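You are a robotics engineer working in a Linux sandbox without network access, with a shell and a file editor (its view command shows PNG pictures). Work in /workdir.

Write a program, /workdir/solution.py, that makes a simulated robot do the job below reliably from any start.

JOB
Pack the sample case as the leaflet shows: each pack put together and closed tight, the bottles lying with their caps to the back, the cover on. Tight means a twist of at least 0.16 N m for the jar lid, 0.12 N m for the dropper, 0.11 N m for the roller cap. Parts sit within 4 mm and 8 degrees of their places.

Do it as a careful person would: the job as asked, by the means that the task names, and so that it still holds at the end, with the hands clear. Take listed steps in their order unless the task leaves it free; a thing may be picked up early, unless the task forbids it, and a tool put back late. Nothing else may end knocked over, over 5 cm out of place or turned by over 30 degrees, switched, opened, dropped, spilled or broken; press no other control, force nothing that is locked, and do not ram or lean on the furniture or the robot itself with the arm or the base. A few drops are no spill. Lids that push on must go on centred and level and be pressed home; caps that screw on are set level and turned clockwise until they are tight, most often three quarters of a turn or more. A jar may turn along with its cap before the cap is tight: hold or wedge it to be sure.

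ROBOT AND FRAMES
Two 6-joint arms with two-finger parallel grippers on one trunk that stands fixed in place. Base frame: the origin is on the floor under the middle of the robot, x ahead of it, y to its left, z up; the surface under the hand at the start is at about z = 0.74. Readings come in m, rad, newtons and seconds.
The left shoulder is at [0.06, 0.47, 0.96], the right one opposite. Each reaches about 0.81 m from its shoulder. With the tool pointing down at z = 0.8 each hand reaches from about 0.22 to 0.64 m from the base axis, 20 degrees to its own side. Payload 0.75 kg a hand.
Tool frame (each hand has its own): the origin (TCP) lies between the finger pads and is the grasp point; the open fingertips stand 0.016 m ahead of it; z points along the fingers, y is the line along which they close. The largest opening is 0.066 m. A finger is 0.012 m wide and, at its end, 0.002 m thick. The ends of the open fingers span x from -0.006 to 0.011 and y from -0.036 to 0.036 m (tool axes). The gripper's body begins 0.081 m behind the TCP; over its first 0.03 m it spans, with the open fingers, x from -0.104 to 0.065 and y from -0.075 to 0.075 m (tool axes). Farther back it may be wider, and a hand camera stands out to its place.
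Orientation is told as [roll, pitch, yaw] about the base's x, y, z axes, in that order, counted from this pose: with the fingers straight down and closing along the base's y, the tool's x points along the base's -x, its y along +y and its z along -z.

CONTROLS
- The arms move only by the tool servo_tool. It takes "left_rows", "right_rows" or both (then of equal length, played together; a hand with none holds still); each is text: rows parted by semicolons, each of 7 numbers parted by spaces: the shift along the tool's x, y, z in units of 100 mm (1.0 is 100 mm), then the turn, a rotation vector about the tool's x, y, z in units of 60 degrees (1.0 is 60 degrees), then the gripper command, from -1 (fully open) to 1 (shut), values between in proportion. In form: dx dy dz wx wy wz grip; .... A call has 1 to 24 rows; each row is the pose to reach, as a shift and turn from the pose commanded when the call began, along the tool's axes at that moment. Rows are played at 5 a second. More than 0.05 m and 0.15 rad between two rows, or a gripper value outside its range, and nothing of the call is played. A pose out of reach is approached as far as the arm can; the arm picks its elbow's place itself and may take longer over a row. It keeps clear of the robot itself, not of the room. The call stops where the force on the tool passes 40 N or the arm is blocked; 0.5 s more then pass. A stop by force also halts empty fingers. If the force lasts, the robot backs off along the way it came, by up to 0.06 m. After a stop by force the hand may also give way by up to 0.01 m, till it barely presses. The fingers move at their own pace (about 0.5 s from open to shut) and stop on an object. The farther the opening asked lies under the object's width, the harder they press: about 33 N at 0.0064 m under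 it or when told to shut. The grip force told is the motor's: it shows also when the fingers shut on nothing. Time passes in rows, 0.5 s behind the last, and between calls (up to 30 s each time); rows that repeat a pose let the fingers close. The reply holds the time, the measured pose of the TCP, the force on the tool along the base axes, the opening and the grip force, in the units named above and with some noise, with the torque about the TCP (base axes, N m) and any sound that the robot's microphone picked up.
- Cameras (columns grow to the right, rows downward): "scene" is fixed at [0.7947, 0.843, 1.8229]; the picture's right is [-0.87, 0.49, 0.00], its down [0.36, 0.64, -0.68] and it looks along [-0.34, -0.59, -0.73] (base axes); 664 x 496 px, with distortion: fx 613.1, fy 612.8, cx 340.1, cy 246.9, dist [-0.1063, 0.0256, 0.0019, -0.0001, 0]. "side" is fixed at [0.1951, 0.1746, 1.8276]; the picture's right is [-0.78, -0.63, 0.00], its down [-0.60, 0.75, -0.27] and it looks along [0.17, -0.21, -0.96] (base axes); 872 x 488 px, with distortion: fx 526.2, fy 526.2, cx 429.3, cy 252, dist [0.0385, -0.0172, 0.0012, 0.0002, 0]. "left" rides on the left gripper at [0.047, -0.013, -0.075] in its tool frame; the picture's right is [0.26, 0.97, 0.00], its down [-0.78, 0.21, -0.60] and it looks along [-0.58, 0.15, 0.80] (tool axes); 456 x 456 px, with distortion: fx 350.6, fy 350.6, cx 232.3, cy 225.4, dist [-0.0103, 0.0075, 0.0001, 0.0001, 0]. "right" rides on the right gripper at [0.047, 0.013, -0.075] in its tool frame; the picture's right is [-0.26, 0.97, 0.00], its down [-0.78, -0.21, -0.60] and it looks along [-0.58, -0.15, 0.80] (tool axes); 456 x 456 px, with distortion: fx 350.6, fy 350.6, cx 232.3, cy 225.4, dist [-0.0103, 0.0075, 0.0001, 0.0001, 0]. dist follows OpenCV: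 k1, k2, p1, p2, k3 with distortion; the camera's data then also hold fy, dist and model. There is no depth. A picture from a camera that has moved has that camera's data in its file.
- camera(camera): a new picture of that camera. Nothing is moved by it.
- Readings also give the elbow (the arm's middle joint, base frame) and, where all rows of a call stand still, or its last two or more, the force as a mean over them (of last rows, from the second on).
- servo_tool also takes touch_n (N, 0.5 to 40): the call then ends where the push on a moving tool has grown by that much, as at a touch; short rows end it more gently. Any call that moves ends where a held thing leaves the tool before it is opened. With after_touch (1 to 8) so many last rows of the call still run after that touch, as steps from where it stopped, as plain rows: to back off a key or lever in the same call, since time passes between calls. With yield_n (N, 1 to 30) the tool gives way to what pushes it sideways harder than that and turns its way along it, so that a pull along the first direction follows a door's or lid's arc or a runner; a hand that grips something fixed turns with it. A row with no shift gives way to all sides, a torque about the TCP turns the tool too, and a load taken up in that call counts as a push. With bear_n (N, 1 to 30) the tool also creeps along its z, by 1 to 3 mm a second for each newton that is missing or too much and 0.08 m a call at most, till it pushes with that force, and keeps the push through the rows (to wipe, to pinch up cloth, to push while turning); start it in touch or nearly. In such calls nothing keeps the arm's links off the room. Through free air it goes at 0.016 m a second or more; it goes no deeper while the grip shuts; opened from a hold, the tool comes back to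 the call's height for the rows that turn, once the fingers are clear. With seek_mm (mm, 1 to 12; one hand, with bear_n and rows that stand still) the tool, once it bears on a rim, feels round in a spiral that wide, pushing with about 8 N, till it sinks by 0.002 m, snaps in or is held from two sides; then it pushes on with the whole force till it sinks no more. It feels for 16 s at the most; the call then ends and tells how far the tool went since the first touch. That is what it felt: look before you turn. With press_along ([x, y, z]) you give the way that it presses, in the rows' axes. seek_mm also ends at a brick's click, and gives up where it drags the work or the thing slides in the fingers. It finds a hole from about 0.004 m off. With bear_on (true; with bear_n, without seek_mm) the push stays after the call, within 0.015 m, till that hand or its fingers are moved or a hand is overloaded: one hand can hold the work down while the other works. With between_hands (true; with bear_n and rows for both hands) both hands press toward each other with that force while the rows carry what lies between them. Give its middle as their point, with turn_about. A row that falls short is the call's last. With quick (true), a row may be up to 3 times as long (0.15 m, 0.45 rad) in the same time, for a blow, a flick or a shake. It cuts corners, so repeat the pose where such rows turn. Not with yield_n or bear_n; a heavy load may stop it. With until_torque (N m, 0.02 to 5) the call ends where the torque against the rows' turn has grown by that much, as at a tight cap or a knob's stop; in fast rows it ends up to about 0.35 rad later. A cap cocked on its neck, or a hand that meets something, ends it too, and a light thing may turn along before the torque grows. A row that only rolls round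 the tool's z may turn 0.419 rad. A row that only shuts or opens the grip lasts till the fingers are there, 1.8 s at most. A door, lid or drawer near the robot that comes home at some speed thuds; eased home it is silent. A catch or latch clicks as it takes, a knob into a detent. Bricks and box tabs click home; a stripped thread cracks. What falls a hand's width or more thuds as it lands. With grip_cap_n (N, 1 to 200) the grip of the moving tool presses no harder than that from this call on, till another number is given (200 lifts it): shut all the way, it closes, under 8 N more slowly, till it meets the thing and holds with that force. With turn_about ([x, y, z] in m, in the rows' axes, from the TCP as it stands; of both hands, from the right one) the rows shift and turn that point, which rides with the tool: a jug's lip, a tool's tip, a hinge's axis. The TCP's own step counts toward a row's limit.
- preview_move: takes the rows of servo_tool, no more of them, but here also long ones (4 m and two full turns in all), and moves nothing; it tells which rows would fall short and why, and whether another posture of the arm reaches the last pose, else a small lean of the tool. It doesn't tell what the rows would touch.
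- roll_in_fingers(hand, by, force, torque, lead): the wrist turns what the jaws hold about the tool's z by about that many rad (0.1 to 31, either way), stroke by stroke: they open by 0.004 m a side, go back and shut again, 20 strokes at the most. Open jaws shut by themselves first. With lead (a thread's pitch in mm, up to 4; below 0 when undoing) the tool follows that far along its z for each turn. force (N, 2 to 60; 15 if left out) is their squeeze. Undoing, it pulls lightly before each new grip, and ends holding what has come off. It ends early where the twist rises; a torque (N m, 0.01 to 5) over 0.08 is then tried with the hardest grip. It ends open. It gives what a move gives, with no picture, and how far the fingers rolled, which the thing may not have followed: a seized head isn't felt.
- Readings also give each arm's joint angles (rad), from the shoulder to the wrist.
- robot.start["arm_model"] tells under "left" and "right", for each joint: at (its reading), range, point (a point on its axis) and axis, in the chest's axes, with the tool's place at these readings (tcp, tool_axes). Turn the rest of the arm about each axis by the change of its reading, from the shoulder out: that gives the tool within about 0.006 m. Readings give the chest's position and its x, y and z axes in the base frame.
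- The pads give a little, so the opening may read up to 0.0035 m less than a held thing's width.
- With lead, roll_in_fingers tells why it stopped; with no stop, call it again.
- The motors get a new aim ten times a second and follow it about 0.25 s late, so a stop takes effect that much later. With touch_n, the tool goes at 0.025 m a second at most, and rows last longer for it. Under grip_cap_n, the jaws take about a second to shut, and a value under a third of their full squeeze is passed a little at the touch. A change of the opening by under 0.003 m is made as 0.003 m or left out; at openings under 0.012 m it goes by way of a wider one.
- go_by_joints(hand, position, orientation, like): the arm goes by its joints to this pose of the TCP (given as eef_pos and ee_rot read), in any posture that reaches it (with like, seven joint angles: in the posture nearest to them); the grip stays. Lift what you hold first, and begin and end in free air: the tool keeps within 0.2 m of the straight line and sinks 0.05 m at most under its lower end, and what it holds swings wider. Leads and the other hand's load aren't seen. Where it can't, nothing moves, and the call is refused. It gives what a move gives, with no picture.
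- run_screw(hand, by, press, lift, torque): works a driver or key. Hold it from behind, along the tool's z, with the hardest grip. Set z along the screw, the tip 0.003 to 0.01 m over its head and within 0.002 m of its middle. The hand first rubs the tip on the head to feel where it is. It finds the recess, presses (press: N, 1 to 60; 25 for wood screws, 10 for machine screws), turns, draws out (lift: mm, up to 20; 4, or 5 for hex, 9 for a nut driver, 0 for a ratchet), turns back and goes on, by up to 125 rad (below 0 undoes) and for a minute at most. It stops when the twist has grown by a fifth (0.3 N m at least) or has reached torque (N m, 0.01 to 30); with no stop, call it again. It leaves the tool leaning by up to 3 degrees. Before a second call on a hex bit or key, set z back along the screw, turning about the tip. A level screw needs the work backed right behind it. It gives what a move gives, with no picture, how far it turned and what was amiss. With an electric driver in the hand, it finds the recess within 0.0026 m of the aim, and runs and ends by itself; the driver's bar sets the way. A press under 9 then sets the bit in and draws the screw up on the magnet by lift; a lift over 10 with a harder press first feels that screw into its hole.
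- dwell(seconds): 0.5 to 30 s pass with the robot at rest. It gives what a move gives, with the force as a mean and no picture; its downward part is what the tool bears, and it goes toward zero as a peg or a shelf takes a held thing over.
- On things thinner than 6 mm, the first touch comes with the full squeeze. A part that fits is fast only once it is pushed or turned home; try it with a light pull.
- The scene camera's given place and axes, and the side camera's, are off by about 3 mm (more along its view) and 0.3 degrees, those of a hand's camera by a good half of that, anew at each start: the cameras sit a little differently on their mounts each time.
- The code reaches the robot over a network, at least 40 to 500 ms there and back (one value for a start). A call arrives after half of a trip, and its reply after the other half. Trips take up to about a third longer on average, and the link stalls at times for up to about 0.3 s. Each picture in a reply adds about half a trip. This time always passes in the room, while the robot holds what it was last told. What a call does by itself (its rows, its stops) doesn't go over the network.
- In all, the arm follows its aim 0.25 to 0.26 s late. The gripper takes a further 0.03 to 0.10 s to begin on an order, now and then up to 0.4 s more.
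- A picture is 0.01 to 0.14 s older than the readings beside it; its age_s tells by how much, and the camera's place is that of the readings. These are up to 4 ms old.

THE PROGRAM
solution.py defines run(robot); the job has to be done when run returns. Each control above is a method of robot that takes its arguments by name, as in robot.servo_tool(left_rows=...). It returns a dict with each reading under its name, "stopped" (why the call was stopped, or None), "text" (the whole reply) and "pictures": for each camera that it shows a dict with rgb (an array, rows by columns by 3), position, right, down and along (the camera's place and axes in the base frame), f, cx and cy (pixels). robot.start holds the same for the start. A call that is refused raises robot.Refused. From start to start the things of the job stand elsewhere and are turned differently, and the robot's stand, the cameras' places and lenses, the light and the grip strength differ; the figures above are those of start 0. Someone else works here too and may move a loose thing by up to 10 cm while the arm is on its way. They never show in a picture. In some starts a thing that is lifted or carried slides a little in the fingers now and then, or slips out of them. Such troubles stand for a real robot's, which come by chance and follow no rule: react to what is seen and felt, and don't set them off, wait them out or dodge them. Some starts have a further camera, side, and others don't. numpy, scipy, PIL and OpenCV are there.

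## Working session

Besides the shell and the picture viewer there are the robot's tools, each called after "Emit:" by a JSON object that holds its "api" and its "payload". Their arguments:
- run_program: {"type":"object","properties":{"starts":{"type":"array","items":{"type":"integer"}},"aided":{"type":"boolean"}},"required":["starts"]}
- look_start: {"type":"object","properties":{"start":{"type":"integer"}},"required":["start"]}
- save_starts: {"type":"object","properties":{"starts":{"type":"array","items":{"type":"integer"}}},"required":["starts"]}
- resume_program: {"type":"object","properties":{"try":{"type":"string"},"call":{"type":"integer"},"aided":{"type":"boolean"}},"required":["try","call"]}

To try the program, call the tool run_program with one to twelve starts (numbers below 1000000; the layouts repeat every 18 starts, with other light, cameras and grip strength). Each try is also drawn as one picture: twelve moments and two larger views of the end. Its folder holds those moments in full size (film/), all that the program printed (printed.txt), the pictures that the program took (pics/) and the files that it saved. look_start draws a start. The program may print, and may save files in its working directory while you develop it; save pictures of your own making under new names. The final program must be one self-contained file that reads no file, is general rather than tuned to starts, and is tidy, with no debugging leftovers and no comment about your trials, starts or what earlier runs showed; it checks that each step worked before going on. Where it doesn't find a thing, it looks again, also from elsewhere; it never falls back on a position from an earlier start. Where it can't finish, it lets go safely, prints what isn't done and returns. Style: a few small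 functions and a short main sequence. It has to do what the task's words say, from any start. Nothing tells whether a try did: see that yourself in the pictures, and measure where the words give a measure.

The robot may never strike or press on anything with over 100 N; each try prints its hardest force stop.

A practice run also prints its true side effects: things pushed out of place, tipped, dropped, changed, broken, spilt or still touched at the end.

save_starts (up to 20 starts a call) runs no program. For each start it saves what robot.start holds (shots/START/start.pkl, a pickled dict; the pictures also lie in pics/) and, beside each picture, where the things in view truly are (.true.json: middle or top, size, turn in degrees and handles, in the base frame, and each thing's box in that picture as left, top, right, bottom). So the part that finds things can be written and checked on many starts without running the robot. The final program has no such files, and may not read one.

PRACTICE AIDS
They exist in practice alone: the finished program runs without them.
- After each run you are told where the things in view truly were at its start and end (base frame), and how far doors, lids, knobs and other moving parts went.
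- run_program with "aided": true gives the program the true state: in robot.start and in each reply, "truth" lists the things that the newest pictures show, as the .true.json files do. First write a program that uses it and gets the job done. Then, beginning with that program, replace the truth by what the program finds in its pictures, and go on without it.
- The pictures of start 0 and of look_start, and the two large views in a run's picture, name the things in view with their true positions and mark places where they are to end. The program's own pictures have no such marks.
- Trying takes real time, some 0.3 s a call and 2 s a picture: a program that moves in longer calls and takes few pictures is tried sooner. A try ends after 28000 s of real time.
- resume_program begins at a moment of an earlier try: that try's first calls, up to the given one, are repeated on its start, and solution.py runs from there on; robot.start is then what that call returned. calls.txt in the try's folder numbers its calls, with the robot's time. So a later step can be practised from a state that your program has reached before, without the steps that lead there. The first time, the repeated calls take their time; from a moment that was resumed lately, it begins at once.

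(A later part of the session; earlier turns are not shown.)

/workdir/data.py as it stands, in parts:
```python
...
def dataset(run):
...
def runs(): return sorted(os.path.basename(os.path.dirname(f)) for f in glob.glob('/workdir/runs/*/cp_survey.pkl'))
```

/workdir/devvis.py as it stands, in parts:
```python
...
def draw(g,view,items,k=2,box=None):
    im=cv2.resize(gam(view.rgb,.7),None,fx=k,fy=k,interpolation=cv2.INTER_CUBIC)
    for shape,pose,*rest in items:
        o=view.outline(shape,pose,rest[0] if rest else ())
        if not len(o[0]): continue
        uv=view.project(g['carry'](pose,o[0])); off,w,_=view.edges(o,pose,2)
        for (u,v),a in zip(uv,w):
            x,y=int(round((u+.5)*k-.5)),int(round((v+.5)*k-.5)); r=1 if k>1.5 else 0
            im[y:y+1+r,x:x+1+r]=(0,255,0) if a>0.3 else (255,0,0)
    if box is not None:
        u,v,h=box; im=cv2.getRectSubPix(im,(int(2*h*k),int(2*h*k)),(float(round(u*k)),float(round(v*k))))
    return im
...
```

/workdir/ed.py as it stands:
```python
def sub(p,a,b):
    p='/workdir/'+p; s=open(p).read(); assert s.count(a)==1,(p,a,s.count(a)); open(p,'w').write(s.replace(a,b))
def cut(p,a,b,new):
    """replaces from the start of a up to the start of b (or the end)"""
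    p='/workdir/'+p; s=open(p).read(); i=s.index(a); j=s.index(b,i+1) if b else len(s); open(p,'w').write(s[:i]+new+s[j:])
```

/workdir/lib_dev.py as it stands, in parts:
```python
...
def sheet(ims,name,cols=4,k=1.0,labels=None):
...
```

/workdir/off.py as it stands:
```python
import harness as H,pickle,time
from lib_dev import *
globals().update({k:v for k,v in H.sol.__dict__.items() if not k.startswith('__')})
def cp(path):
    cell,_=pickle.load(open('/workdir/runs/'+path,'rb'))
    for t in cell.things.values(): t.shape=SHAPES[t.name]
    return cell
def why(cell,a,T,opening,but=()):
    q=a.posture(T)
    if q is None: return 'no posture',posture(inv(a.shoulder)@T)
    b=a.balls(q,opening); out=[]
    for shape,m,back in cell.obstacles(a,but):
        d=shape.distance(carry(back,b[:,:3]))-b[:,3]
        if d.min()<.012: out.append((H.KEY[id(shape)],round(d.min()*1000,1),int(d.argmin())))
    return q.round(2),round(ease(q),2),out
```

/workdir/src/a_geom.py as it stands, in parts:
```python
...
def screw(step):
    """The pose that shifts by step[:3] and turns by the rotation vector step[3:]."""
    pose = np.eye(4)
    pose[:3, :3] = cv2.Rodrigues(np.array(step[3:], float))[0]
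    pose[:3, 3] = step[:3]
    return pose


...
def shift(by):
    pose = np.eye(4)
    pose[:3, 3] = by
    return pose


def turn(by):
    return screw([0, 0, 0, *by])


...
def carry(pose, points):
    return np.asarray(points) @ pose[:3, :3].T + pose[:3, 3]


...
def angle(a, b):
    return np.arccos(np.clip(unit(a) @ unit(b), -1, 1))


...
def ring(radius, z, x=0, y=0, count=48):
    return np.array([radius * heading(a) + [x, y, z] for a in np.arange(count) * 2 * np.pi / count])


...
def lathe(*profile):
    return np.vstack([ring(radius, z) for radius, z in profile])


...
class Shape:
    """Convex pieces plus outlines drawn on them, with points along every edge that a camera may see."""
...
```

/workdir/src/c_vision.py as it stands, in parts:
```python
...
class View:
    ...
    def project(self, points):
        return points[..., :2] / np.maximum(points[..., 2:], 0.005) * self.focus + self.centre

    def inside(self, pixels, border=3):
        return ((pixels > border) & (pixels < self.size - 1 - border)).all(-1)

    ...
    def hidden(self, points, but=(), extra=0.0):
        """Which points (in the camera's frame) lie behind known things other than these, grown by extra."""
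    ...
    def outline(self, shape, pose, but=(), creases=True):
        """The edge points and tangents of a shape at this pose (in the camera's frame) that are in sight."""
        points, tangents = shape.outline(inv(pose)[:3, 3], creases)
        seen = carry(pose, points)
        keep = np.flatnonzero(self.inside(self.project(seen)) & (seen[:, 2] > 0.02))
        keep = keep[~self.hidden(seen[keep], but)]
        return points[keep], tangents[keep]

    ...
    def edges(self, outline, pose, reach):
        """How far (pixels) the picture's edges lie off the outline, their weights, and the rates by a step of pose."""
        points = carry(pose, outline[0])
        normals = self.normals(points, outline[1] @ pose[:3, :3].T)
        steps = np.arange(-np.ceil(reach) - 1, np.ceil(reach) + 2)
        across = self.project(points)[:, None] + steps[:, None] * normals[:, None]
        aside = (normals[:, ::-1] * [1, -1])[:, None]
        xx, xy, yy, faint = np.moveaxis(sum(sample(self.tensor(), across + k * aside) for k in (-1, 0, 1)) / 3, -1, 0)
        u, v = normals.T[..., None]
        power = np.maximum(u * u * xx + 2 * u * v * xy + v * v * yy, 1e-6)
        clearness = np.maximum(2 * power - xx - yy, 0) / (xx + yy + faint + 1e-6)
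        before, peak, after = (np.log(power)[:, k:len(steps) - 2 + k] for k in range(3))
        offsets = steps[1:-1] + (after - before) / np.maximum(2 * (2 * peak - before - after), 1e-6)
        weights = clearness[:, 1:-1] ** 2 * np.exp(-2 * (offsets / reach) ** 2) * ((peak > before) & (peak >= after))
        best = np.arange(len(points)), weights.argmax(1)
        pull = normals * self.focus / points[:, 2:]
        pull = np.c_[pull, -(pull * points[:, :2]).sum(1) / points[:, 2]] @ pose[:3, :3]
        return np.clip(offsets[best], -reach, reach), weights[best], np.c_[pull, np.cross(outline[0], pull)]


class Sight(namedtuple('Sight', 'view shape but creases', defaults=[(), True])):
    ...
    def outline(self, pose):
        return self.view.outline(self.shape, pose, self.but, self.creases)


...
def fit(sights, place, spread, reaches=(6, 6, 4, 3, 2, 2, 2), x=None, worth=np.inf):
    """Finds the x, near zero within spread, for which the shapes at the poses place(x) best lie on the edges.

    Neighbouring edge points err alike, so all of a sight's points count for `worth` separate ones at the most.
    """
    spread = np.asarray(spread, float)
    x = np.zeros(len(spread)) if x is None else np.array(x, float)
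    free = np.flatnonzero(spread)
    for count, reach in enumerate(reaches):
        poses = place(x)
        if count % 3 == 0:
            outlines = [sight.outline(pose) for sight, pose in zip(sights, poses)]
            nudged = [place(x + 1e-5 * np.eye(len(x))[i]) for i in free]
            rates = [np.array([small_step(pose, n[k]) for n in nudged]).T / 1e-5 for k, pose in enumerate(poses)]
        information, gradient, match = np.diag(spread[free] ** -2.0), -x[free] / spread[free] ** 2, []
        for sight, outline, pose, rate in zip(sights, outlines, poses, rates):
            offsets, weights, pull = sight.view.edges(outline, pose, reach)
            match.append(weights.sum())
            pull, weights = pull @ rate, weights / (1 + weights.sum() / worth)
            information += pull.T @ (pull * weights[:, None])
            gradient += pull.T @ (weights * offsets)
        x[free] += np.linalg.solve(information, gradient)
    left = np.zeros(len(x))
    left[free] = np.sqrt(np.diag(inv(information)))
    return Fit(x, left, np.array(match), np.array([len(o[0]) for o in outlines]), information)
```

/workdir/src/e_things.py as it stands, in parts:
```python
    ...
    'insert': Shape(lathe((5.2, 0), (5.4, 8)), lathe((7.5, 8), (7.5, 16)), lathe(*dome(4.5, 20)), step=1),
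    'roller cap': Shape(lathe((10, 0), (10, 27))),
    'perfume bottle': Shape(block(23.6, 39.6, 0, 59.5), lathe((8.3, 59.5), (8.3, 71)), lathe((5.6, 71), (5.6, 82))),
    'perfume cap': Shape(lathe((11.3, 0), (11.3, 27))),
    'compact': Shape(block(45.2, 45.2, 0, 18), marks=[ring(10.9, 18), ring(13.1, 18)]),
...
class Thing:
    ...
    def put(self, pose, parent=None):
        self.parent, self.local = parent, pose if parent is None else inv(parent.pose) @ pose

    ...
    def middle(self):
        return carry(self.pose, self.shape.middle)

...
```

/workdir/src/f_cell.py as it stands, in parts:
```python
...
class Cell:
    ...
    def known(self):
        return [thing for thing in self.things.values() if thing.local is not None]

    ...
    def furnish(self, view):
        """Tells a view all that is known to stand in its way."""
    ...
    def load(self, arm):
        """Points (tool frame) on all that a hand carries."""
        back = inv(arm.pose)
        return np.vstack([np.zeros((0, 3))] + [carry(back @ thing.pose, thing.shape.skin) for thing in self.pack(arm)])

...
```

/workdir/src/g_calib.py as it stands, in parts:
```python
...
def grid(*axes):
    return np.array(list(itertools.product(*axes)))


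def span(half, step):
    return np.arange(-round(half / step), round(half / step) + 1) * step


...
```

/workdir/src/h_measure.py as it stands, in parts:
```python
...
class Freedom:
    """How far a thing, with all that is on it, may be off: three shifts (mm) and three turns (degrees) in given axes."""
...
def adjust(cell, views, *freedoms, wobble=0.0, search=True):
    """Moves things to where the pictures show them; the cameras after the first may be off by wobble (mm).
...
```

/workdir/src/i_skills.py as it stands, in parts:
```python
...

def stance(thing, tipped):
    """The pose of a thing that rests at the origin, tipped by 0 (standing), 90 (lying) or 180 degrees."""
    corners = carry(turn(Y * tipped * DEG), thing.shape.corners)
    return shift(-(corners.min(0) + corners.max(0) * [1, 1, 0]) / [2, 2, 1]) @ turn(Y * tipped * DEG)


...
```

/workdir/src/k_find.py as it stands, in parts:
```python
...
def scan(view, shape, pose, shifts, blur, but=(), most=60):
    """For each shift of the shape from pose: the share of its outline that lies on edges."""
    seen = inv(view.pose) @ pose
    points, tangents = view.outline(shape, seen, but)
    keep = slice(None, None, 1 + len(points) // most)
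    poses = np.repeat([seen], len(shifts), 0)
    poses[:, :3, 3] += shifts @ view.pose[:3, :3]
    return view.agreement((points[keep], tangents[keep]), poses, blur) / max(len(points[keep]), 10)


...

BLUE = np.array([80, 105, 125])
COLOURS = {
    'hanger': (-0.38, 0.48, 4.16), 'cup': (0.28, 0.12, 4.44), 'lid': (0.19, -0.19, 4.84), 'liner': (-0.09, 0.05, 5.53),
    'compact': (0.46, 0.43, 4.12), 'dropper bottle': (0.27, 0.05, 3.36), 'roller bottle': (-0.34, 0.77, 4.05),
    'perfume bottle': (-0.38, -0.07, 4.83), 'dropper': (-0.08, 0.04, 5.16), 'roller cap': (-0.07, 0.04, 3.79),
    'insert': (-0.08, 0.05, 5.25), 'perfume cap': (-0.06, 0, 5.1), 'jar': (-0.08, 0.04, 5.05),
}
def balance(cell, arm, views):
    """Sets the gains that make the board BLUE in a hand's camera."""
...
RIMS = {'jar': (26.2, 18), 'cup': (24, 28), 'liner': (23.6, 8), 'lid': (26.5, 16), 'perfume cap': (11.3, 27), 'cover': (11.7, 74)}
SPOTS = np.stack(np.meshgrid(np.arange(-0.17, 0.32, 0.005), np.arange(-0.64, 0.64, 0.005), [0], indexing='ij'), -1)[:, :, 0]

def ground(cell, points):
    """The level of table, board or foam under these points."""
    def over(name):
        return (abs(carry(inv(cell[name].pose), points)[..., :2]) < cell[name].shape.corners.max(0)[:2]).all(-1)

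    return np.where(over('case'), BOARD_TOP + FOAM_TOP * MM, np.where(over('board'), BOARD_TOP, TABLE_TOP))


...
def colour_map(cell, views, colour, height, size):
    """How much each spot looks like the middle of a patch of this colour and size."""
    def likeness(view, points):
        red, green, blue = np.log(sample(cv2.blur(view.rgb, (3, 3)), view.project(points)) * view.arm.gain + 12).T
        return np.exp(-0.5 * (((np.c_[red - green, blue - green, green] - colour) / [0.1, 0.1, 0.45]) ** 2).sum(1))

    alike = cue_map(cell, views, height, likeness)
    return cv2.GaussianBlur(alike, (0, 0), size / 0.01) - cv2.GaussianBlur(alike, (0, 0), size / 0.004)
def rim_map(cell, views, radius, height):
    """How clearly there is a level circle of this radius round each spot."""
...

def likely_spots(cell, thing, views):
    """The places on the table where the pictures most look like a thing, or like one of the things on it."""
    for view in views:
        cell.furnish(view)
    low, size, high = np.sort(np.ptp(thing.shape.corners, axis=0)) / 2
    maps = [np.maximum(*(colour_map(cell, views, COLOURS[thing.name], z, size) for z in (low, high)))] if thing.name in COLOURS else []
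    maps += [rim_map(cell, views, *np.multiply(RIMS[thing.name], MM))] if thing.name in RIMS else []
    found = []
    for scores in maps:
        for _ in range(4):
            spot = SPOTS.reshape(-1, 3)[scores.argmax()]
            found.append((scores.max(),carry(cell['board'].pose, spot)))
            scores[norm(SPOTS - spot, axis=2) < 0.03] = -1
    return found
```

View /workdir/view/a.png

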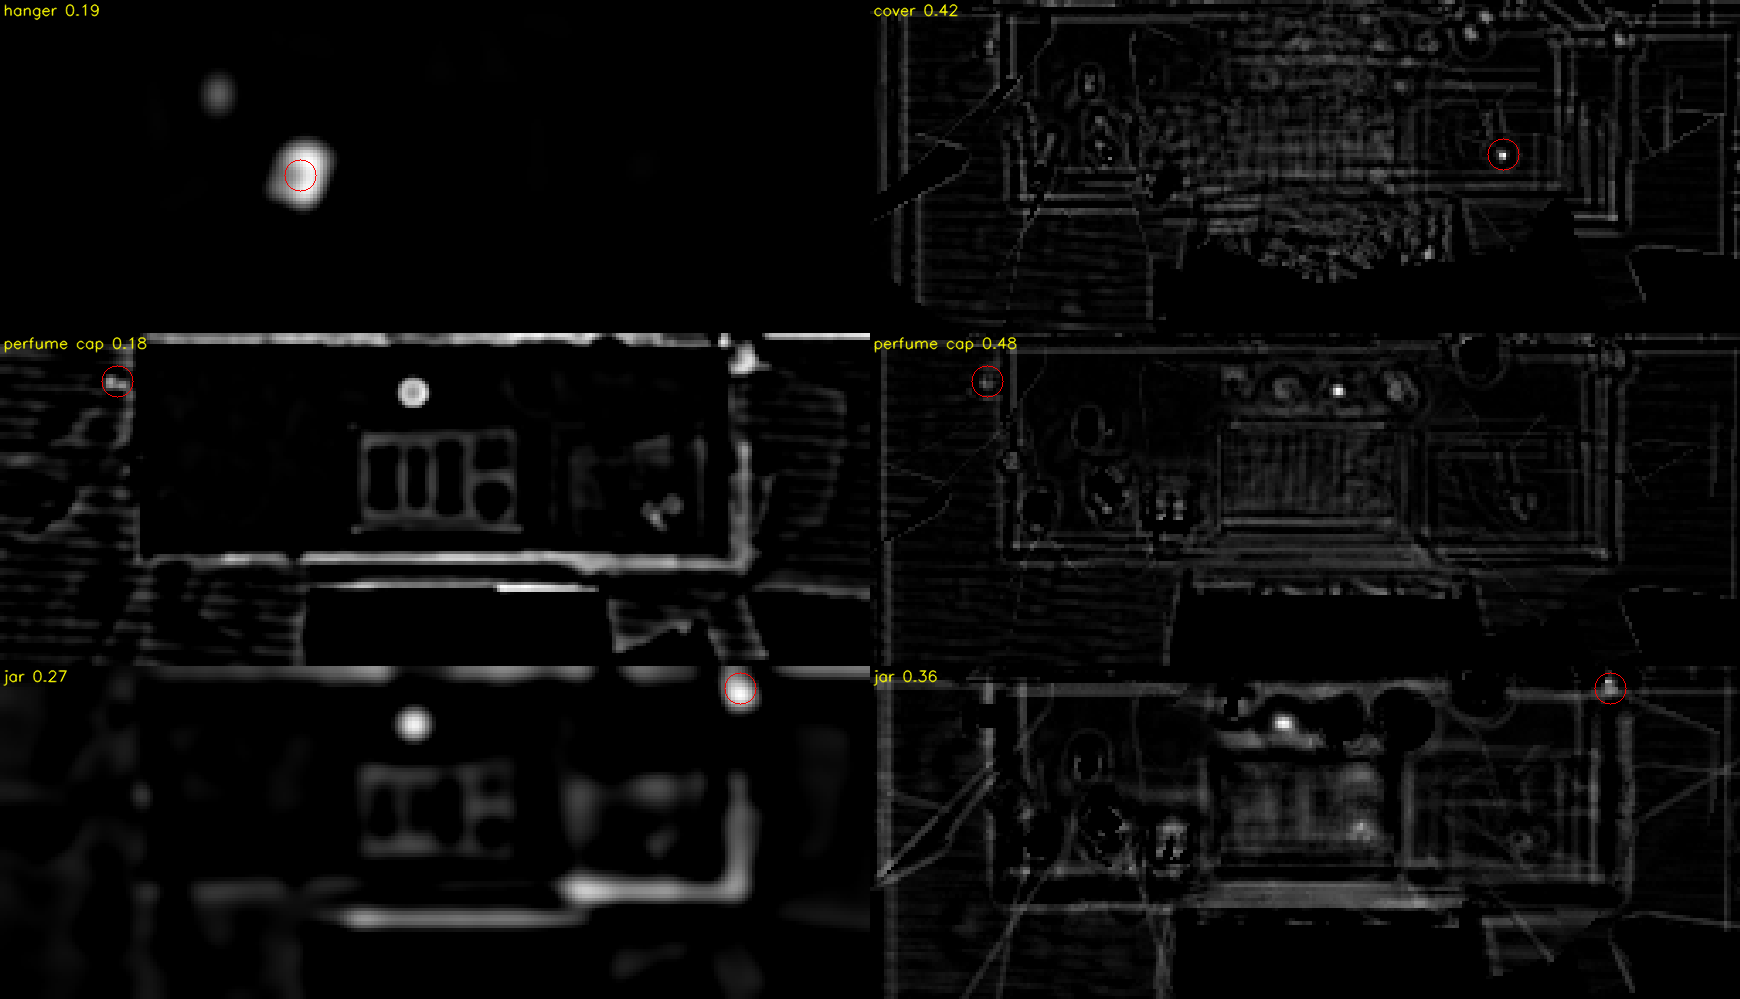

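```bash
cd /workdir && python3 - <<'P'
from ed import *
sub('src/k_find.py',"np.arange(-0.17, 0.32, 0.005)","np.arange(-0.16, 0.32, 0.005)")
sub('src/k_find.py',"/ [0.1, 0.1, 0.45]) ** 2).sum(1))\n\n","/ spread) ** 2).sum(1))\n\n    spread = [0.05 + 0.2 * norm(np.subtract(colour[:2], GREY))] * 2 + [0.45]\n")
sub('src/k_find.py',"BLUE = np.array([80, 105, 125])","BLUE, GREY = np.array([80, 105, 125]), (-0.08, 0.04)")
cut('src/k_find.py',"def likely_spots",None,'''def likely_spots(cell, thing, views):
    """The free places on the table where the pictures most look like a thing."""
    for view in views:
        cell.furnish(view)
    low, size, high = np.sort(np.ptp(thing.shape.corners, axis=0)) / 2
    maps = [rim_map(cell, views, *np.multiply(RIMS[thing.name], MM))] if thing.name in RIMS else []
    if thing.name in COLOURS:
        maps.append(np.maximum(*(colour_map(cell, views, COLOURS[thing.name], z, size) for z in (low, high))))
    found = []
    for scores in maps:
        for other in cell.known():
            if other.name not in ('board', 'case') and other.root not in cell.arms:
                corners = (carry(inv(cell['board'].pose) @ other.pose, other.shape.corners) - SPOTS[0, 0]) / 0.005
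                cv2.fillConvexPoly(scores, cv2.convexHull(np.int32(corners[:, [1, 0]].round())), 0)
        for least in [0.35 * scores.max()] * 4:
            if scores.max() > least:
                spot = SPOTS.reshape(-1, 3)[scores.argmax()]
                scores[norm(SPOTS - spot, axis=2) < 0.03] = 0
                found += [spot] * all(norm(spot - known) > 0.012 for known in found)
    return carry(cell['board'].pose, np.reshape(found, (-1, 3)))


def stances(cell, shape, spot, upright):
    """Poses in which a shape may rest with its middle over a spot, listed by how far it is tipped (degrees)."""
    levels = np.unique(ground(cell, spot + ring(shape.radius / MM + 5, 0, count=8)))
    width, _, height = np.ptp(shape.corners, axis=0)
    leaning = [] if len(levels) == 1 else [15, 30] if width > height else [75, 105]
    found = {}
    for tipped in [0] if upright else [0, 90, 180] + leaning:
        lever = shape.radius * (np.sin(tipped * DEG) if shape.round else 1)
        yaws = np.linspace(0, 2 * np.pi, int(2 * np.pi * lever / 0.006) + 1, endpoint=False)
        for level in levels[:1] if tipped in leaning else levels:
            found[tipped, level] = [screw([*spot[:2], level, 0, 0, yaw]) @ stance(shape, tipped)
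                                    for yaw in yaws if tipped % 180 or yaw < np.pi]
    return found


def showing(views, spot, count=4):
    """The nearest views that show a spot."""
    points = [carry(inv(view.pose), spot)[None] for view in views]
    ranked = [(norm(point), k) for k, (view, point) in enumerate(zip(views, points))
              if view.inside(view.project(point), 20)[0] and not view.hidden(point, extra=4 * MM)[0]]
    return [views[k] for _, k in sorted(ranked)[:count]]


def try_spot(cell, thing, spot, views):
    """Each pose near a spot that the edges speak for, with its Match."""
    shifts, scored = grid(span(0.014, 0.002), span(0.014, 0.002), [0]), []
    for (tipped, level), poses in stances(cell, thing.shape, spot, thing.name in ('hanger', 'cover')).items():
        scores = np.array([sum(scan(view, thing.shape, pose, shifts, 1.5, most=40) for view in views) for pose in poses])
        k, j = np.unravel_index(scores.argmax(), scores.shape)
        scored.append((scores.max(), tipped, shift(shifts[j]) @ poses[k]))
    found = []
    for score, tipped, pose in sorted(scored, key=lambda row: -row[0])[:3]:
        thing.put(pose)
        tilt = 8 if tipped % 90 else 0.3
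        match, = adjust(cell, views, Freedom(cell, thing, [2, 2, 1 + tilt / 4], [tilt, tilt, 5], shift(thing.middle)), wobble=1, search=False)
        found.append((match, thing.pose, tipped, score / len(views)))
    thing.local = None
    for view in views:
        cell.furnish(view)
    return found
''')
sub('src/i_skills.py','''def stance(thing, tipped):
    """The pose of a thing that rests at the origin, tipped by 0 (standing), 90 (lying) or 180 degrees."""
    corners = carry(turn(Y * tipped * DEG), thing.shape.corners)''','''def stance(shape, tipped):
    """The pose of a shape that rests at the origin, tipped by 0 (standing), 90 (lying) or other degrees."""
    corners = carry(turn(Y * tipped * DEG), shape.corners)''')
sub('src/i_skills.py',"stance(thing, tipped)\n        points","stance(thing.shape, tipped)\n        points")
sub('src/e_things.py',"Shape(lathe((10, 0), (10, 27))),","Shape(lathe((10, 0), (10, 27)), marks=[ring(8.3, 0)]),")
sub('src/e_things.py',"Shape(lathe((11.3, 0), (11.3, 27))),","Shape(lathe((11.3, 0), (11.3, 27)), marks=[ring(8.3, 0)]),")
sub('src/k_find.py',"max(len(points[keep]), 10)","max(len(points[keep]), 20)")
P
cat > t24.py <<'P'
from data import *
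import sys
H.sol.note=lambda *a:None
ORDER=['hanger','dropper','cup','compact','dropper bottle','roller bottle','perfume bottle','liner','lid','roller cap','cover','insert','perfume cap','jar']
out={}
for r in runs()[int(sys.argv[1])::2]:
    cell,views,true,close,scene=dataset(r); t0=time.time()
    for n in true: cell[n].local=None
    for v in views: cell.furnish(v)
    for a in cell.arms: balance(cell,a,[v for v in views if v.arm is a])
    for n in ORDER:
        t=cell[n]; m=carry(true[n],t.shape.middle); t1=time.time()
        if n!='dropper':
            rows=[]
            for k,spot in enumerate(likely_spots(cell,t,views)):
                vs=showing(views,spot+Z*t.shape.middle[2]*(2 if n=='cover' else .7))
                for match,pose,tipped,sc in (try_spot(cell,t,spot,vs) if vs else []):
                    rows.append(dict(k=k,nv=len(vs),share=match.share,count=match.count,tipped=tipped,scan=sc,d=norm(carry(pose,t.shape.middle)-m)*1000,ang=angle(pose[:3,2],true[n][:3,2])/DEG,pose=pose))
            out[r[9:],n]=rows,time.time()-t1
        t.put(true[n])
    print(r,round(time.time()-t0),flush=True,end=' ')
pickle.dump(out,open(f'/tmp/det{sys.argv[1]}.pkl','wb'))
P
cat > t29.py <<'P'
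import pickle,numpy as np
D={**pickle.load(open('/tmp/det0.pkl','rb')),**pickle.load(open('/tmp/det1.pkl','rb'))}
def ev(r): return (r['share']-.15)*min(r['count'],1e9)**.3*(1 if r['tipped'] in(0,90) else .9)
names=list(dict.fromkeys(n for _,n in D))
for n in names:
    good=[];bad=[];msgs=[];marg=[]
    for (s,m),(rows,t) in sorted(D.items()):
        if m!=n: continue
        ok=[r for r in rows if r['d']<5 and min(r['ang'],180-r['ang'])<12]; no=[r for r in rows if r['d']>25]
        if not rows: msgs.append(f'{s}:none'); continue
        b=max(rows,key=ev)
        if not any(b is r for r in ok): msgs.append(f"{s}:d{b['d']:.0f} a{b['ang']:.0f} t{b['tipped']} s{b['share']:.2f} v{b['nv']}"+(f" (true s{max(ok,key=ev)['share']:.2f} v{max(ok,key=ev)['nv']})" if ok else f" (min d {min(r['d'] for r in rows):.0f})"))
        elif b['ang']>90 and b['tipped']!=90: msgs.append(f"{s}:flipped")
        if ok: good.append(max(r['share'] for r in ok))
        if no: bad.append(max(r['share'] for r in no))
    print(n,'true',np.round(np.percentile(good,[0,20,50]),2),'false',np.round(np.percentile(bad or [0],[50,80,100]),2),'t',round(np.mean([t for (s,m),(r,t) in D.items() if m==n]),1),msgs)
P
python3 t24.py 0 > /tmp/0.txt & python3 t24.py 1; wait; echo; python3 t29.py
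```

```text
038_start20 28 038_start22 31 038_start24 27 038_start26 25 039_start27 27 039_start29 24 039_start31 29 039_start33 26 039_start35 25 Traceback (most recent call last):
  File "/workdir/t29.py", line 16, in <module>
    print(n,'true',np.round(np.percentile(good,[0,20,50]),2),'false',np.round(np.percentile(bad or [0],[50,80,100]),2),'t',round(np.mean([t for (s,m),(r,t) in D.items() if m==n]),1),msgs)
                            ~~~~~~~~~~~~~^^^^^^^^^^^^^^^^
    return _quantile_unchecked(
        a, q, axis, out, overwrite_input, method, keepdims, weights)
    return _ureduce(a,
                    func=_quantile_ureduce_func,
    ...<5 lines>...
                    overwrite_input=overwrite_input,
                    method=method)
    r = func(a, **kwargs)
    result = _quantile(arr,
                       quantiles=q,
    ...<2 lines>...
                       out=out,
                       weights=wgt)
    slices_having_nans = np.isnan(arr[-1, ...])
                                  ~~~^^^^^^^^^
IndexError: index -1 is out of bounds for axis 0 with size 0
```

```bash
cd /workdir && sed -i "s/np.percentile(good,/np.percentile(good or [0],/" t29.py && python3 t29.py | cut -c1-700
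```

```text
hanger true [0. 0. 0.] false [0.11 0.12 0.13] t 1.5 ['18:d9 a0 t0 s0.23 v4 (min d 9)', '19:d9 a0 t0 s0.22 v4 (min d 8)', '20:d12 a0 t0 s0.24 v4 (min d 12)', '21:d7 a0 t0 s0.27 v4 (min d 7)', '22:d13 a0 t0 s0.20 v4 (min d 13)', '23:d9 a0 t0 s0.22 v4 (min d 8)', '24:d9 a0 t0 s0.33 v4 (min d 9)', '25:d14 a0 t0 s0.24 v4 (min d 14)', '26:d12 a0 t0 s0.19 v4 (min d 12)', '27:d9 a0 t0 s0.38 v4 (min d 8)', '28:d10 a0 t0 s0.25 v4 (min d 10)', '29:d12 a0 t0 s0.23 v4 (min d 12)', '30:d8 a0 t0 s0.21 v4 (min d 8)', '31:d14 a0 t0 s0.24 v4 (min d 14)', '32:d10 a0 t0 s0.27 v4 (min d 10)', '33:d9 a0 t0 s0.30 v4 (min d 8)', '34:d9 a0 t0 s0.37 v3 (min d 9)', '35:d8 a0 t0 s0.25 v4 (min d 8)']
cup true [0. 0. 0.] false [0.29 0.36 0.54] t 3.0 ['18:d15 a0 t0 s0.39 v4 (min d 2)', '19:d12 a0 t0 s0.36 v4 (min d 4)', '20:d311 a0 t0 s0.26 v4 (min d 3)', '21:d10 a0 t0 s0.60 v1 (min d 10)', '22:d359 a0 t0 s0.43 v1 (min d 4)', '23:d9 a0 t0 s0.30 v2 (min d 9)', '24:d19 a0 t0 s0.44 v4 (min d 7)', '25:d257 a0 t0 s0.33 v4 (min d 1)', '26:d111 a0 t0 s0.27 v4 (min d 3)', '27:d9 a0 t0 s0.51 v4 (min d 9)', '28:d201 a0 t0 s0.29 v4 (min d 4)', '29:d10 a0 t0 s0.45 v2 (min d 4)', '30:d13 a0 t0 s0.35 v4 (min d 1)', '31:d9 a0 t0 s0.44 v4 (min d 1)', '32:d10 a0 t0 s0.26 v3 (min d 2)', '33:d220 a0 t0 s0.28 v4 (min d 6)', '34:d19 a0 t0 s0.43 v4 (min d 2)', '35:d14 a0 t0 s0.61 v1 (min d 3)']
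compact true [0. 0. 0.] false [0.18 0.21 0.29] t 1.9 ['18:d10 a0 t0 s0.32 v4 (min d 10)', '19:d11 a0 t0 s0.50 v4 (min d 9)', '20:d7 a180 t180 s0.42 v2 (min d 7)', '21:d8 a0 t0 s0.38 v4 (min d 7)', '22:d11 a0 t0 s0.41 v4 (min d 9)', '23:d19 a0 t0 s0.32 v4 (min d 6)', '24:d10 a180 t180 s0.39 v4 (min d 5)', '25:d9 a0 t0 s0.30 v4 (min d 9)', '26:d9 a0 t0 s0.43 v4 (min d 5)', '27:d10 a0 t0 s0.44 v3 (min d 9)', '28:d9 a0 t0 s0.39 v4 (min d 8)', '29:d10 a0 t0 s0.32 v4 (min d 7)', '30:d11 a0 t0 s0.30 v4 (min d 9)', '31:d11 a0 t0 s0.39 v4 (min d 11)', '32:d8 a0 t0 s0.37 v4 (min d 8)', '33:d10 a0 t0 s0.57 v1 (min d 9)', '34:d9 a0 t0 s0.38 v4 (min d 9)', '35:d8 a0 t0 s0.53 v4 (min d 8)']
dropper bottle true [0. 0. 0.] false [0.16 0.19 0.28] t 1.1 ['18:d11 a180 t180 s0.27 v3 (min d 11)', '19:d11 a180 t180 s0.33 v2 (min d 11)', '20:d11 a180 t180 s0.38 v3 (min d 10)', '21:d10 a0 t0 s0.28 v4 (min d 10)', '22:d10 a0 t0 s0.34 v4 (min d 10)', '23:d12 a180 t180 s0.42 v2 (min d 10)', '24:d10 a0 t0 s0.22 v4 (min d 10)', '25:d2 a88 t90 s0.52 v3 (min d 2)', '26:d12 a180 t180 s0.31 v4 (min d 9)', '27:d11 a180 t180 s0.40 v4 (min d 10)', '28:d2 a90 t90 s0.56 v2 (min d 2)', '29:d11 a180 t180 s0.24 v4 (min d 10)', '30:d11 a180 t180 s0.36 v4 (min d 10)', '31:d14 a180 t180 s0.31 v3 (min d 10)', '32:d11 a180 t180 s0.30 v3 (min d 10)', '33:d11 a180 t180 s0.51 v4 (min d 9)', '34:d10 a0 t0 s0.18 v
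roller bottle true [0. 0. 0.] false [0.14 0.16 0.23] t 1.0 ['18:d10 a180 t180 s0.37 v3 (min d 10)', '19:d10 a180 t180 s0.45 v4 (min d 9)', '20:d10 a180 t180 s0.29 v4 (min d 10)', '21:d11 a180 t180 s0.39 v4 (min d 9)', '22:d10 a180 t180 s0.38 v4 (min d 9)', '23:d10 a180 t180 s0.33 v3 (min d 10)', '24:d9 a180 t180 s0.37 v2 (min d 9)', '25:d11 a180 t180 s0.29 v4 (min d 9)', '26:d10 a180 t180 s0.34 v4 (min d 9)', '27:d10 a180 t180 s0.49 v3 (min d 9)', '28:d10 a180 t180 s0.35 v3 (min d 10)', '29:d10 a180 t180 s0.35 v2 (min d 9)', '30:d11 a180 t180 s0.38 v4 (min d 10)', '31:d10 a180 t180 s0.27 v4 (min d 9)', '32:d11 a180 t180 s0.36 v3 (min d 9)', '33:d9 a180 t180 s0.49 v4 (min d 9)', '34:d10 a180 
perfume bottle true [0. 0. 0.] false [0.12 0.18 0.22] t 2.1 ['18:d10 a0 t0 s0.38 v3 (min d 10)', '19:d1 a90 t90 s0.41 v2 (min d 1)', '20:d10 a0 t0 s0.26 v3 (min d 10)', '21:d12 a180 t180 s0.44 v4 (min d 10)', '22:d11 a0 t0 s0.28 v3 (min d 11)', '23:d10 a180 t180 s0.25 v3 (min d 10)', '24:d10 a0 t0 s0.26 v4 (min d 10)', '25:d9 a0 t0 s0.29 v3 (min d 9)', '26:d9 a0 t0 s0.27 v4 (min d 9)', '27:d10 a0 t0 s0.26 v4 (min d 10)', '28:d11 a180 t180 s0.26 v4 (min d 10)', '29:d13 a0 t0 s0.30 v2 (min d 10)', '30:d22 a91 t90 s0.35 v3 (min d 22)', '31:d11 a180 t180 s0.23 v4 (min d 10)', '32:d10 a0 t0 s0.24 v4 (min d 10)', '33:d9 a0 t0 s0.26 v4 (min d 9)', '34:d12 a180 t180 s0.22 v4 (min d 10)', '35:d10 a0 
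liner true [0. 0. 0.] false [0.28 0.32 0.37] t 2.7 ['18:d9 a0 t0 s0.38 v4 (min d 9)', '19:d9 a0 t0 s0.45 v4 (min d 9)', '20:d9 a0 t0 s0.54 v4 (min d 9)', '21:d9 a0 t0 s0.43 v4 (min d 9)', '22:d7 a31 t0 s0.42 v2 (min d 6)', '23:d9 a0 t0 s0.41 v4 (min d 9)', '24:d7 a0 t0 s0.59 v4 (min d 7)', '25:d10 a0 t0 s0.47 v4 (min d 10)', '26:d12 a0 t0 s0.42 v4 (min d 11)', '27:d10 a0 t0 s0.41 v4 (min d 9)', '28:d9 a0 t0 s0.38 v4 (min d 9)', '29:d10 a0 t0 s0.55 v4 (min d 10)', '30:d8 a0 t0 s0.51 v4 (min d 8)', '31:d9 a0 t0 s0.50 v4 (min d 9)', '32:d8 a0 t0 s0.56 v4 (min d 8)', '33:d8 a0 t0 s0.45 v4 (min d 8)', '34:d9 a0 t0 s0.49 v4 (min d 9)', '35:d10 a0 t0 s0.59 v4 (min d 10)']
lid true [0. 0. 0.] false [0.24 0.27 0.37] t 2.6 ['18:d198 a0 t0 s0.25 v4 (min d 10)', '19:d10 a0 t0 s0.33 v4 (min d 9)', '20:d9 a0 t0 s0.40 v4 (min d 9)', '21:d7 a0 t0 s0.52 v4 (min d 7)', '22:d9 a0 t0 s0.40 v4 (min d 9)', '23:d10 a0 t0 s0.29 v4 (min d 9)', '24:d11 a0 t0 s0.43 v4 (min d 8)', '25:d7 a0 t0 s0.41 v4 (min d 7)', '26:d10 a0 t0 s0.40 v4 (min d 8)', '27:d8 a0 t0 s0.37 v4 (min d 8)', '28:d308 a0 t0 s0.37 v4 (min d 9)', '29:d7 a0 t0 s0.47 v4 (min d 7)', '30:d10 a0 t0 s0.31 v4 (min d 8)', '31:d10 a0 t0 s0.31 v4 (min d 10)', '32:d15 a0 t0 s0.28 v4 (min d 7)', '33:d7 a0 t0 s0.41 v4 (min d 7)', '34:d9 a0 t0 s0.42 v4 (min d 8)', '35:d11 a0 t0 s0.27 v4 (min d 8)']
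roller cap true [0. 0. 0.] false [0.15 0.16 0.16] t 0.9 ['18:d15 a3 t90 s0.41 v4 (min d 8)', '19:d10 a2 t90 s0.33 v4 (min d 7)', '20:d13 a174 t90 s0.25 v3 (min d 8)', '21:d9 a2 t90 s0.42 v4 (min d 8)', '22:d11 a173 t90 s0.28 v3 (min d 11)', '23:d13 a178 t90 s0.35 v3 (min d 8)', '24:d11 a89 t90 s0.33 v4 (min d 8)', '25:d14 a90 t180 s0.19 v3 (min d 7)', '26:d9 a90 t180 s0.18 v4 (min d 9)', '27:d12 a2 t90 s0.33 v3 (min d 7)', '28:d21 a0 t90 s0.31 v3 (min d 10)', '29:d12 a176 t90 s0.53 v2 (min d 10)', '30:d11 a179 t90 s0.33 v4 (min d 11)', '31:d10 a92 t90 s0.27 v4 (min d 10)', '32:d9 a179 t90 s0.35 v4 (min d 7)', '33:d11 a1 t90 s0.66 v1 (min d 9)', '34:d10 a2 t90 s0.40 v2 (min d 8)', '35:d9 a90 
cover true [0. 0. 0.] false [0.17 0.2  0.28] t 2.3 ['18:d7 a0 t0 s0.29 v4 (min d 7)', '19:d10 a0 t0 s0.27 v2 (min d 10)', '20:d8 a0 t0 s0.28 v4 (min d 8)', '21:d9 a4 t0 s0.28 v2 (min d 9)', '22:d650 a0 t0 s0.28 v2 (min d 14)', '23:d11 a0 t0 s0.22 v3 (min d 11)', '24:d9 a0 t0 s0.25 v4 (min d 9)', '25:d7 a0 t0 s0.26 v4 (min d 7)', '26:d9 a0 t0 s0.28 v4 (min d 9)', '27:d13 a0 t0 s0.20 v1 (min d 13)', '28:d15 a0 t0 s0.23 v3 (min d 15)', '29:d14 a0 t0 s0.30 v4 (min d 14)', '30:d11 a0 t0 s0.33 v1 (min d 11)', '31:d10 a0 t0 s0.21 v4 (min d 10)', '32:d9 a0 t0 s0.30 v4 (min d 9)', '33:d10 a0 t0 s0.29 v4 (min d 10)', '34:d12 a0 t0 s0.38 v1 (min d 12)', '35:d13 a0 t0 s0.21 v1 (min d 13)']
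insert true [0. 0. 0.] false [0.19 0.25 0.56] t 1.5 ['18:d9 a179 t90 s0.28 v4 (min d 6)', '19:d422 a77 t90 s0.25 v4 (min d 8)', '20:d7 a90 t0 s0.23 v4 (min d 7)', '21:d7 a90 t0 s0.23 v4 (min d 7)', '22:d11 a169 t90 s0.31 v4 (min d 9)', '23:d10 a90 t180 s0.25 v4 (min d 9)', '24:d725 a146 t90 s0.23 v4 (min d 8)', '25:d407 a53 t90 s0.40 v4 (min d 7)', '26:d10 a179 t90 s0.46 v1 (min d 8)', '27:d7 a90 t0 s0.24 v3 (min d 7)', '28:d7 a90 t0 s0.19 v2 (min d 7)', '29:d883 a114 t90 s0.14 v1 (min d 802)', '30:d7 a90 t180 s0.23 v4 (min d 7)', '31:d10 a178 t90 s0.28 v3 (min d 7)', '32:d663 a113 t90 s0.56 v4 (min d 5)', '33:d3 a57 t90 s0.27 v3 (min d 3)', '34:d7 a142 t90 s0.20 v4 (min d 7)', '35:d10 a177 
perfume cap true [0. 0. 0.] false [0.28 0.36 0.53] t 2.6 ['18:d221 a90 t90 s0.30 v3 (min d 10)', '19:d418 a90 t90 s0.34 v3 (min d 12)', '20:d197 a90 t90 s0.24 v1 (min d 10)', '21:d846 a90 t90 s0.36 v2 (min d 16)', '22:d16 a0 t0 s0.31 v4 (min d 16)', '23:d329 a90 t90 s0.36 v4 (min d 9)', '24:d10 a0 t0 s0.43 v1 (min d 10)', '25:d381 a90 t90 s0.34 v4 (min d 8)', '26:d15 a0 t0 s0.21 v4 (min d 15)', '27:d10 a0 t0 s0.26 v4 (min d 10)', '28:d2 a90 t90 s0.47 v3 (min d 2)', '29:d11 a0 t0 s0.42 v3 (min d 11)', '30:d15 a90 t90 s0.23 v3 (min d 9)', '31:d19 a0 t0 s0.29 v4 (min d 17)', '32:d346 a98 t90 s0.23 v2 (min d 231)', '33:d14 a0 t0 s0.25 v4 (min d 13)', '34:d9 a0 t0 s0.22 v3 (min d 9)', '35:d536 a9
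jar true [0. 0. 0.] false [0.15 0.18 0.49] t 3.8 ['18:d8 a180 t180 s0.21 v4 (min d 1)', '19:d9 a180 t180 s0.22 v4 (min d 3)', '20:d8 a180 t180 s0.18 v4 (min d 4)', '21:d10 a180 t180 s0.21 v3 (min d 4)', '22:d8 a180 t180 s0.22 v4 (min d 4)', '23:d9 a180 t180 s0.22 v3 (min d 5)', '24:d2 a90 t90 s0.17 v3 (min d 2)', '25:d503 a90 t90 s0.20 v4 (min d 7)', '26:d12 a0 t0 s0.20 v2 (min d 7)', '27:d29 a0 t0 s0.28 v3 (min d 11)', '28:d11 a0 t0 s0.22 v4 (min d 10)', '29:d844 a104 t90 s0.49 v2 (min d 5)', '30:d6 a76 t90 s0.20 v2 (min d 6)', '31:d16 a180 t180 s0.17 v4 (min d 1)', '32:d649 a22 t0 s0.16 v4 (min d 2)', '33:d10 a180 t180 s0.26 v2 (min d 4)', '34:d10 a0 t0 s0.24 v4 (min d 3)', '35:d10 a180 t1
```

```bash
cd /workdir && sed -i "s|ring(shape.radius / MM + 5, 0, count=8)|ring(shape.radius + 5 * MM, 0, count=8)|" src/k_find.py && (python3 t24.py 0 > /tmp/0.txt & python3 t24.py 1; wait; echo; python3 t29.py | cut -c1-560)
```

```text
038_start20 37 038_start22 36 038_start24 34 038_start26 30 039_start27 36 039_start29 31 039_start31 38 039_start33 35 039_start35 31 
hanger true [0.23 0.35 0.41] false [0.12 0.14 0.18] t 1.8 ['20:d20 a0 t0 s0.18 v4 (min d 5)', '25:d14 a0 t0 s0.24 v4 (min d 6)', '26:d8 a0 t0 s0.22 v4 (min d 8)', '28:d10 a0 t0 s0.25 v4 (true s0.23 v4)', '29:d7 a0 t0 s0.24 v4 (min d 7)']
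cup true [0.64 0.76 0.8 ] false [0.33 0.36 0.5 ] t 3.2 []
compact true [0.51 0.61 0.64] false [0.18 0.19 0.29] t 2.3 []
dropper bottle true [0.3  0.45 0.48] false [0.16 0.22 0.38] t 1.6 ['25:d2 a88 t90 s0.52 v3 (min d 2)', '28:d2 a90 t90 s0.56 v2 (min d 2)']
roller bottle true [0.3  0.35 0.39] false [0.15 0.17 0.21] t 1.1 []
perfume bottle true [0.34 0.36 0.38] false [0.13 0.17 0.28] t 3.0 ['19:d1 a90 t90 s0.41 v2 (min d 1)', '30:d22 a91 t90 s0.35 v3 (min d 9)']
liner true [0.55 0.83 0.9 ] false [0.35 0.38 0.42] t 3.0 []
lid true [0.64 0.66 0.7 ] false [0.3  0.35 0.49] t 3.1 []
roller cap true [0.4  0.5  0.57] false [0.19 0.21 0.23] t 0.9 ['22:d5 a160 t90 s0.31 v3 (min d 5)', '29:d12 a176 t90 s0.53 v2 (true s0.48 v2)', '34:d7 a90 t0 s0.22 v2 (min d 2)']
cover true [0.32 0.37 0.4 ] false [0.19 0.21 0.28] t 3.9 []
insert true [0.32 0.36 0.4 ] false [0.24 0.34 0.56] t 1.9 ['24:d2 a90 t0 s0.24 v4 (min d 2)', '25:d407 a53 t90 s0.40 v4 (min d 2)', '26:d8 a90 t180 s0.32 v1 (min d 4)', '28:d7 a90 t0 s0.19 v2 (min d 4)', '29:d803 a96 t75 s0.24 v2 (min d 802)', '31:d3 a90 t180 s0.25 v3 (min d 3)', '32:d663 a113 t90 s0.56 v4 (min d 4)', '33:d3 a57 t90 s0.27 v3 (min d 3)', '34:d2 a90 t0 s0.25 v4 (min d 2)']
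perfume cap true [0.34 0.45 0.48] false [0.47 0.57 0.63] t 3.4 ['19:d93 a106 t105 s0.63 v1 (true s0.47 v3)', '21:d857 a64 t75 s0.37 v3 (true s0.40 v2)', '24:d102 a100 t105 s0.56 v1 (true s0.49 v1)', '28:d337 a99 t105 s0.60 v4 (min d 2)', '32:d878 a166 t75 s0.25 v2 (min d 233)', '33:d59 a74 t75 s0.58 v2 (true s0.40 v4)']
jar true [0.21 0.27 0.3 ] false [0.18 0.24 0.49] t 5.2 ['29:d844 a104 t90 s0.49 v2 (true s0.21 v1)', '31:d679 a31 t30 s0.35 v4 (true s0.27 v4)', '32:d422 a32 t30 s0.25 v4 (true s0.25 v3)']
```

```bash
cd /workdir && python3 - <<'P'
from ed import *
sub('src/c_vision.py','''        """How far (pixels) the picture's edges lie off the outline, their weights, and the rates by a step of pose."""''','''        """How far (pixels) the picture's edges lie off the outline, their weights, the rates by a step of pose,
        and how many points match, less those that do so only because they all run one way."""''')
sub('src/c_vision.py','''        return np.clip(offsets[best], -reach, reach), weights[best], np.c_[pull, np.cross(outline[0], pull)]''','''        weights = weights[best]
        one_way = abs((weights - weights.sum() / max(len(weights), 1)) @ (normals @ [1, 1j]) ** 2)
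        return np.clip(offsets[best], -reach, reach), weights, np.c_[pull, np.cross(outline[0], pull)], weights.sum() - one_way''')
sub('src/c_vision.py',"offsets, weights, pull = sight.view.edges(outline, pose, reach)\n            match.append(weights.sum())","offsets, weights, pull, matched = sight.view.edges(outline, pose, reach)\n            match.append(matched)")
sub('devvis.py',"off,w,_=","off,w,*_=")
sub('src/k_find.py',"    shifts, scored = grid(span(0.014, 0.002), span(0.014, 0.002), [0]), []","    across = span(min(0.01 + 0.3 * thing.shape.radius, 0.026), 0.002)\n    shifts, scored = grid(across, across, [0]), []")
sub('t24.py',"            out[r[9:],n]=rows,time.time()-t1","""            out[r[9:],n]=rows,time.time()-t1; t1=time.time(); cs=close(n); rows=[]
            for v in cs: cell.furnish(v)
            vs=showing(cs+views,m+[.003,.002,0])
            for match,pose,tipped,sc in try_spot(cell,t,m+[.003,.002,0],vs):
                rows.append(dict(k=0,nv=len(vs),share=match.share,count=match.count,tipped=tipped,scan=sc,d=norm(carry(pose,t.shape.middle)-m)*1000,ang=angle(pose[:3,2],true[n][:3,2])/DEG,pose=pose))
            out[r[9:],n+' CLOSE']=rows,time.time()-t1""")
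sub('t24.py',"    for n in true: cell[n].local=None\n","""    for n in true:
        cell[n].local=None
        if abs(true[n][2,2])<.5 and n in('dropper bottle','perfume bottle','perfume cap'): M=shift(carry(true[n],SHAPES[n].middle)); true[n]=M@turn(-Z*np.pi/2)@inv(M)@true[n]
""")
sub('t29.py',"no=[r for r in rows if r['d']>25]","no=[r for r in rows if r['d']>25 or 'CLOSE' in n and not(r['d']<5 and (r['ang']<25 or r['ang']>155 and r['tipped']==90))]")
P
(python3 t24.py 0 > /tmp/0.txt & python3 t24.py 1; wait; echo; python3 t29.py | cut -c1-460)
```

```text
038_start20 53 038_start22 57 038_start24 53 038_start26 46 039_start27 53 039_start29 44 039_start31 54 039_start33 49 039_start35 42 
hanger true [0.31 0.33 0.37] false [0.1  0.12 0.16] t 2.5 []
hanger CLOSE true [0.25 0.32 0.34] false [0. 0. 0.] t 0.4 []
cup true [0.56 0.68 0.75] false [0.26 0.29 0.48] t 3.5 []
cup CLOSE true [0.7  0.73 0.78] false [0.23 0.32 0.48] t 0.5 []
compact true [0.51 0.57 0.59] false [0.12 0.13 0.15] t 2.8 []
compact CLOSE true [0.48 0.58 0.61] false [0.46 0.52 0.57] t 0.8 []
dropper bottle true [0.24 0.37 0.44] false [0.1  0.11 0.23] t 2.0 []
dropper bottle CLOSE true [0.35 0.37 0.43] false [0.16 0.24 0.3 ] t 1.1 []
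roller bottle true [0.25 0.28 0.32] false [0.14 0.14 0.28] t 1.3 ['31:flipped']
roller bottle CLOSE true [0.25 0.29 0.32] false [0.25 0.29 0.32] t 0.5 []
perfume bottle true [0.26 0.31 0.34] false [0.1  0.13 0.27] t 3.9 ['30:d22 a179 t90 s0.25 v3 (min d 9)']
perfume bottle CLOSE true [0.31 0.34 0.37] false [0.14 0.23 0.29] t 2.0 []
liner true [0.49 0.81 0.88] false [0.25 0.29 0.38] t 3.2 []
liner CLOSE true [0.83 0.88 0.9 ] false [0.33 0.41 0.49] t 0.4 []
lid true [0.56 0.61 0.63] false [0.24 0.27 0.38] t 3.3 []
lid CLOSE true [0.55 0.61 0.65] false [0.65 0.68 0.7 ] t 0.4 []
roller cap true [0.33 0.44 0.51] false [0.08 0.13 0.17] t 1.0 ['22:d5 a160 t90 s0.28 v3 (min d 5)', '34:d2 a112 t90 s0.13 v2 (min d 2)']
roller cap CLOSE true [0.42 0.46 0.52] false [0.11 0.15 0.21] t 0.3 []
cover true [0.27 0.3  0.34] false [0.13 0.16 0.23] t 5.8 ['27:d22 a0 t0 s0.28 v1 (min d 22)']
cover CLOSE true [0.2  0.31 0.35] false [0.17 0.19 0.23] t 1.7 []
insert true [0.26 0.29 0.34] false [0.14 0.2  0.56] t 1.9 ['24:d2 a90 t0 s0.17 v4 (min d 2)', '25:d407 a53 t90 s0.28 v4 (min d 2)', '26:d8 a90 t180 s0.30 v1 (min d 4)', '28:d852 a138 t90 s0.13 v4 (min d 4)', '29:d872 a22 t75 s0.11 v1 (min d 802)', '31:d3 a90 t180 s0.17 v3 (min d 3)', '32:d663 a113 t90 s0.56 v4 (min d 4)', '33:d3 a57 t90 s0.18 v3 (min d 3)', '34:d2 a90 t0 s0.19 v4 (min d 2)']
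insert CLOSE true [0.29 0.35 0.39] false [0.19 0.22 0.26] t 0.3 ['28:d9 a90 t180 s0.16 v4 (min d 5)', '29:d4 a90 t0 s0.18 v4 (min d 4)', '32:d4 a90 t0 s0.19 v4 (min d 4)', '33:d3 a55 t90 s0.26 v4 (min d 2)']
perfume cap true [0.22 0.33 0.39] false [0.31 0.48 0.57] t 3.5 ['19:d93 a106 t105 s0.52 v1 (true s0.39 v3)', '21:d846 a90 t90 s0.30 v2 (true s0.22 v2)', '28:d337 a11 t105 s0.57 v4 (true s0.43 v3)', '32:d346 a172 t90 s0.18 v2 (min d 233)', '33:d59 a74 t75 s0.38 v2 (true s0.30 v4)']
perfume cap CLOSE true [0.34 0.42 0.44] false [0.31 0.34 0.37] t 0.3 []
jar true [0.19 0.23 0.26] false [0.15 0.24 0.38] t 6.1 ['29:d838 a104 t90 s0.38 v2 (true s0.19 v1)', '31:d682 a30 t30 s0.26 v4 (true s0.25 v4)']
jar CLOSE true [0.19 0.25 0.3 ] false [0.18 0.21 0.29] t 0.9 ['29:d2 a29 t15 s0.26 v3 (min d 2)']
```

```bash
cd /workdir && cat > t30.py <<'P'
from data import *
import sys
from devvis import draw
D={**pickle.load(open('/tmp/det0.pkl','rb')),**pickle.load(open('/tmp/det1.pkl','rb'))}
def ev(r): return (r['share']-.15)*min(r['count'],1e9)**.3*(1 if r['tipped'] in(0,90) else .9)
ims=[];lab=[]
for a in sys.argv[1:]:
    s,n=a.replace('_',' ').split(':'); r=[x for x in runs() if x.endswith(s)][0]; cell,views,true,close,scene=dataset(r)
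    b=max(D[s,n][0],key=ev); name=n.replace(' CLOSE',''); sh=SHAPES[name]; m=carry(b['pose'],sh.middle)
    vs=showing((close(name) if 'CLOSE' in n else [])+views,m,2)
    for v in (vs*2)[:2]:
        T=inv(v.pose)@b['pose']; c=carry(T,sh.middle); h=(sh.radius*1.3+.008)*350/c[2]
        ims.append(cv2.resize(draw(H.sol.__dict__,v,[(sh,T)],max(2,round(110/h)),(*v.project(c),h)),(225,225))); lab.append(a)
sheet(ims,'a',8,1,lab)
P
python3 t30.py 19:perfume_cap 21:perfume_cap 28:perfume_cap 33:perfume_cap 32:insert 25:insert 29:jar 31:jar 28:insert_CLOSE 29:insert_CLOSE 32:insert_CLOSE 33:insert_CLOSE 20:insert_CLOSE 29:jar_CLOSE 31:roller_bottle_CLOSE 30:perfume_bottle_CLOSE 20:dropper_bottle_CLOSE 22:roller_bottle_CLOSE 22:lid_CLOSE 22:perfume_bottle_CLOSE
```

```text
(no output)
```

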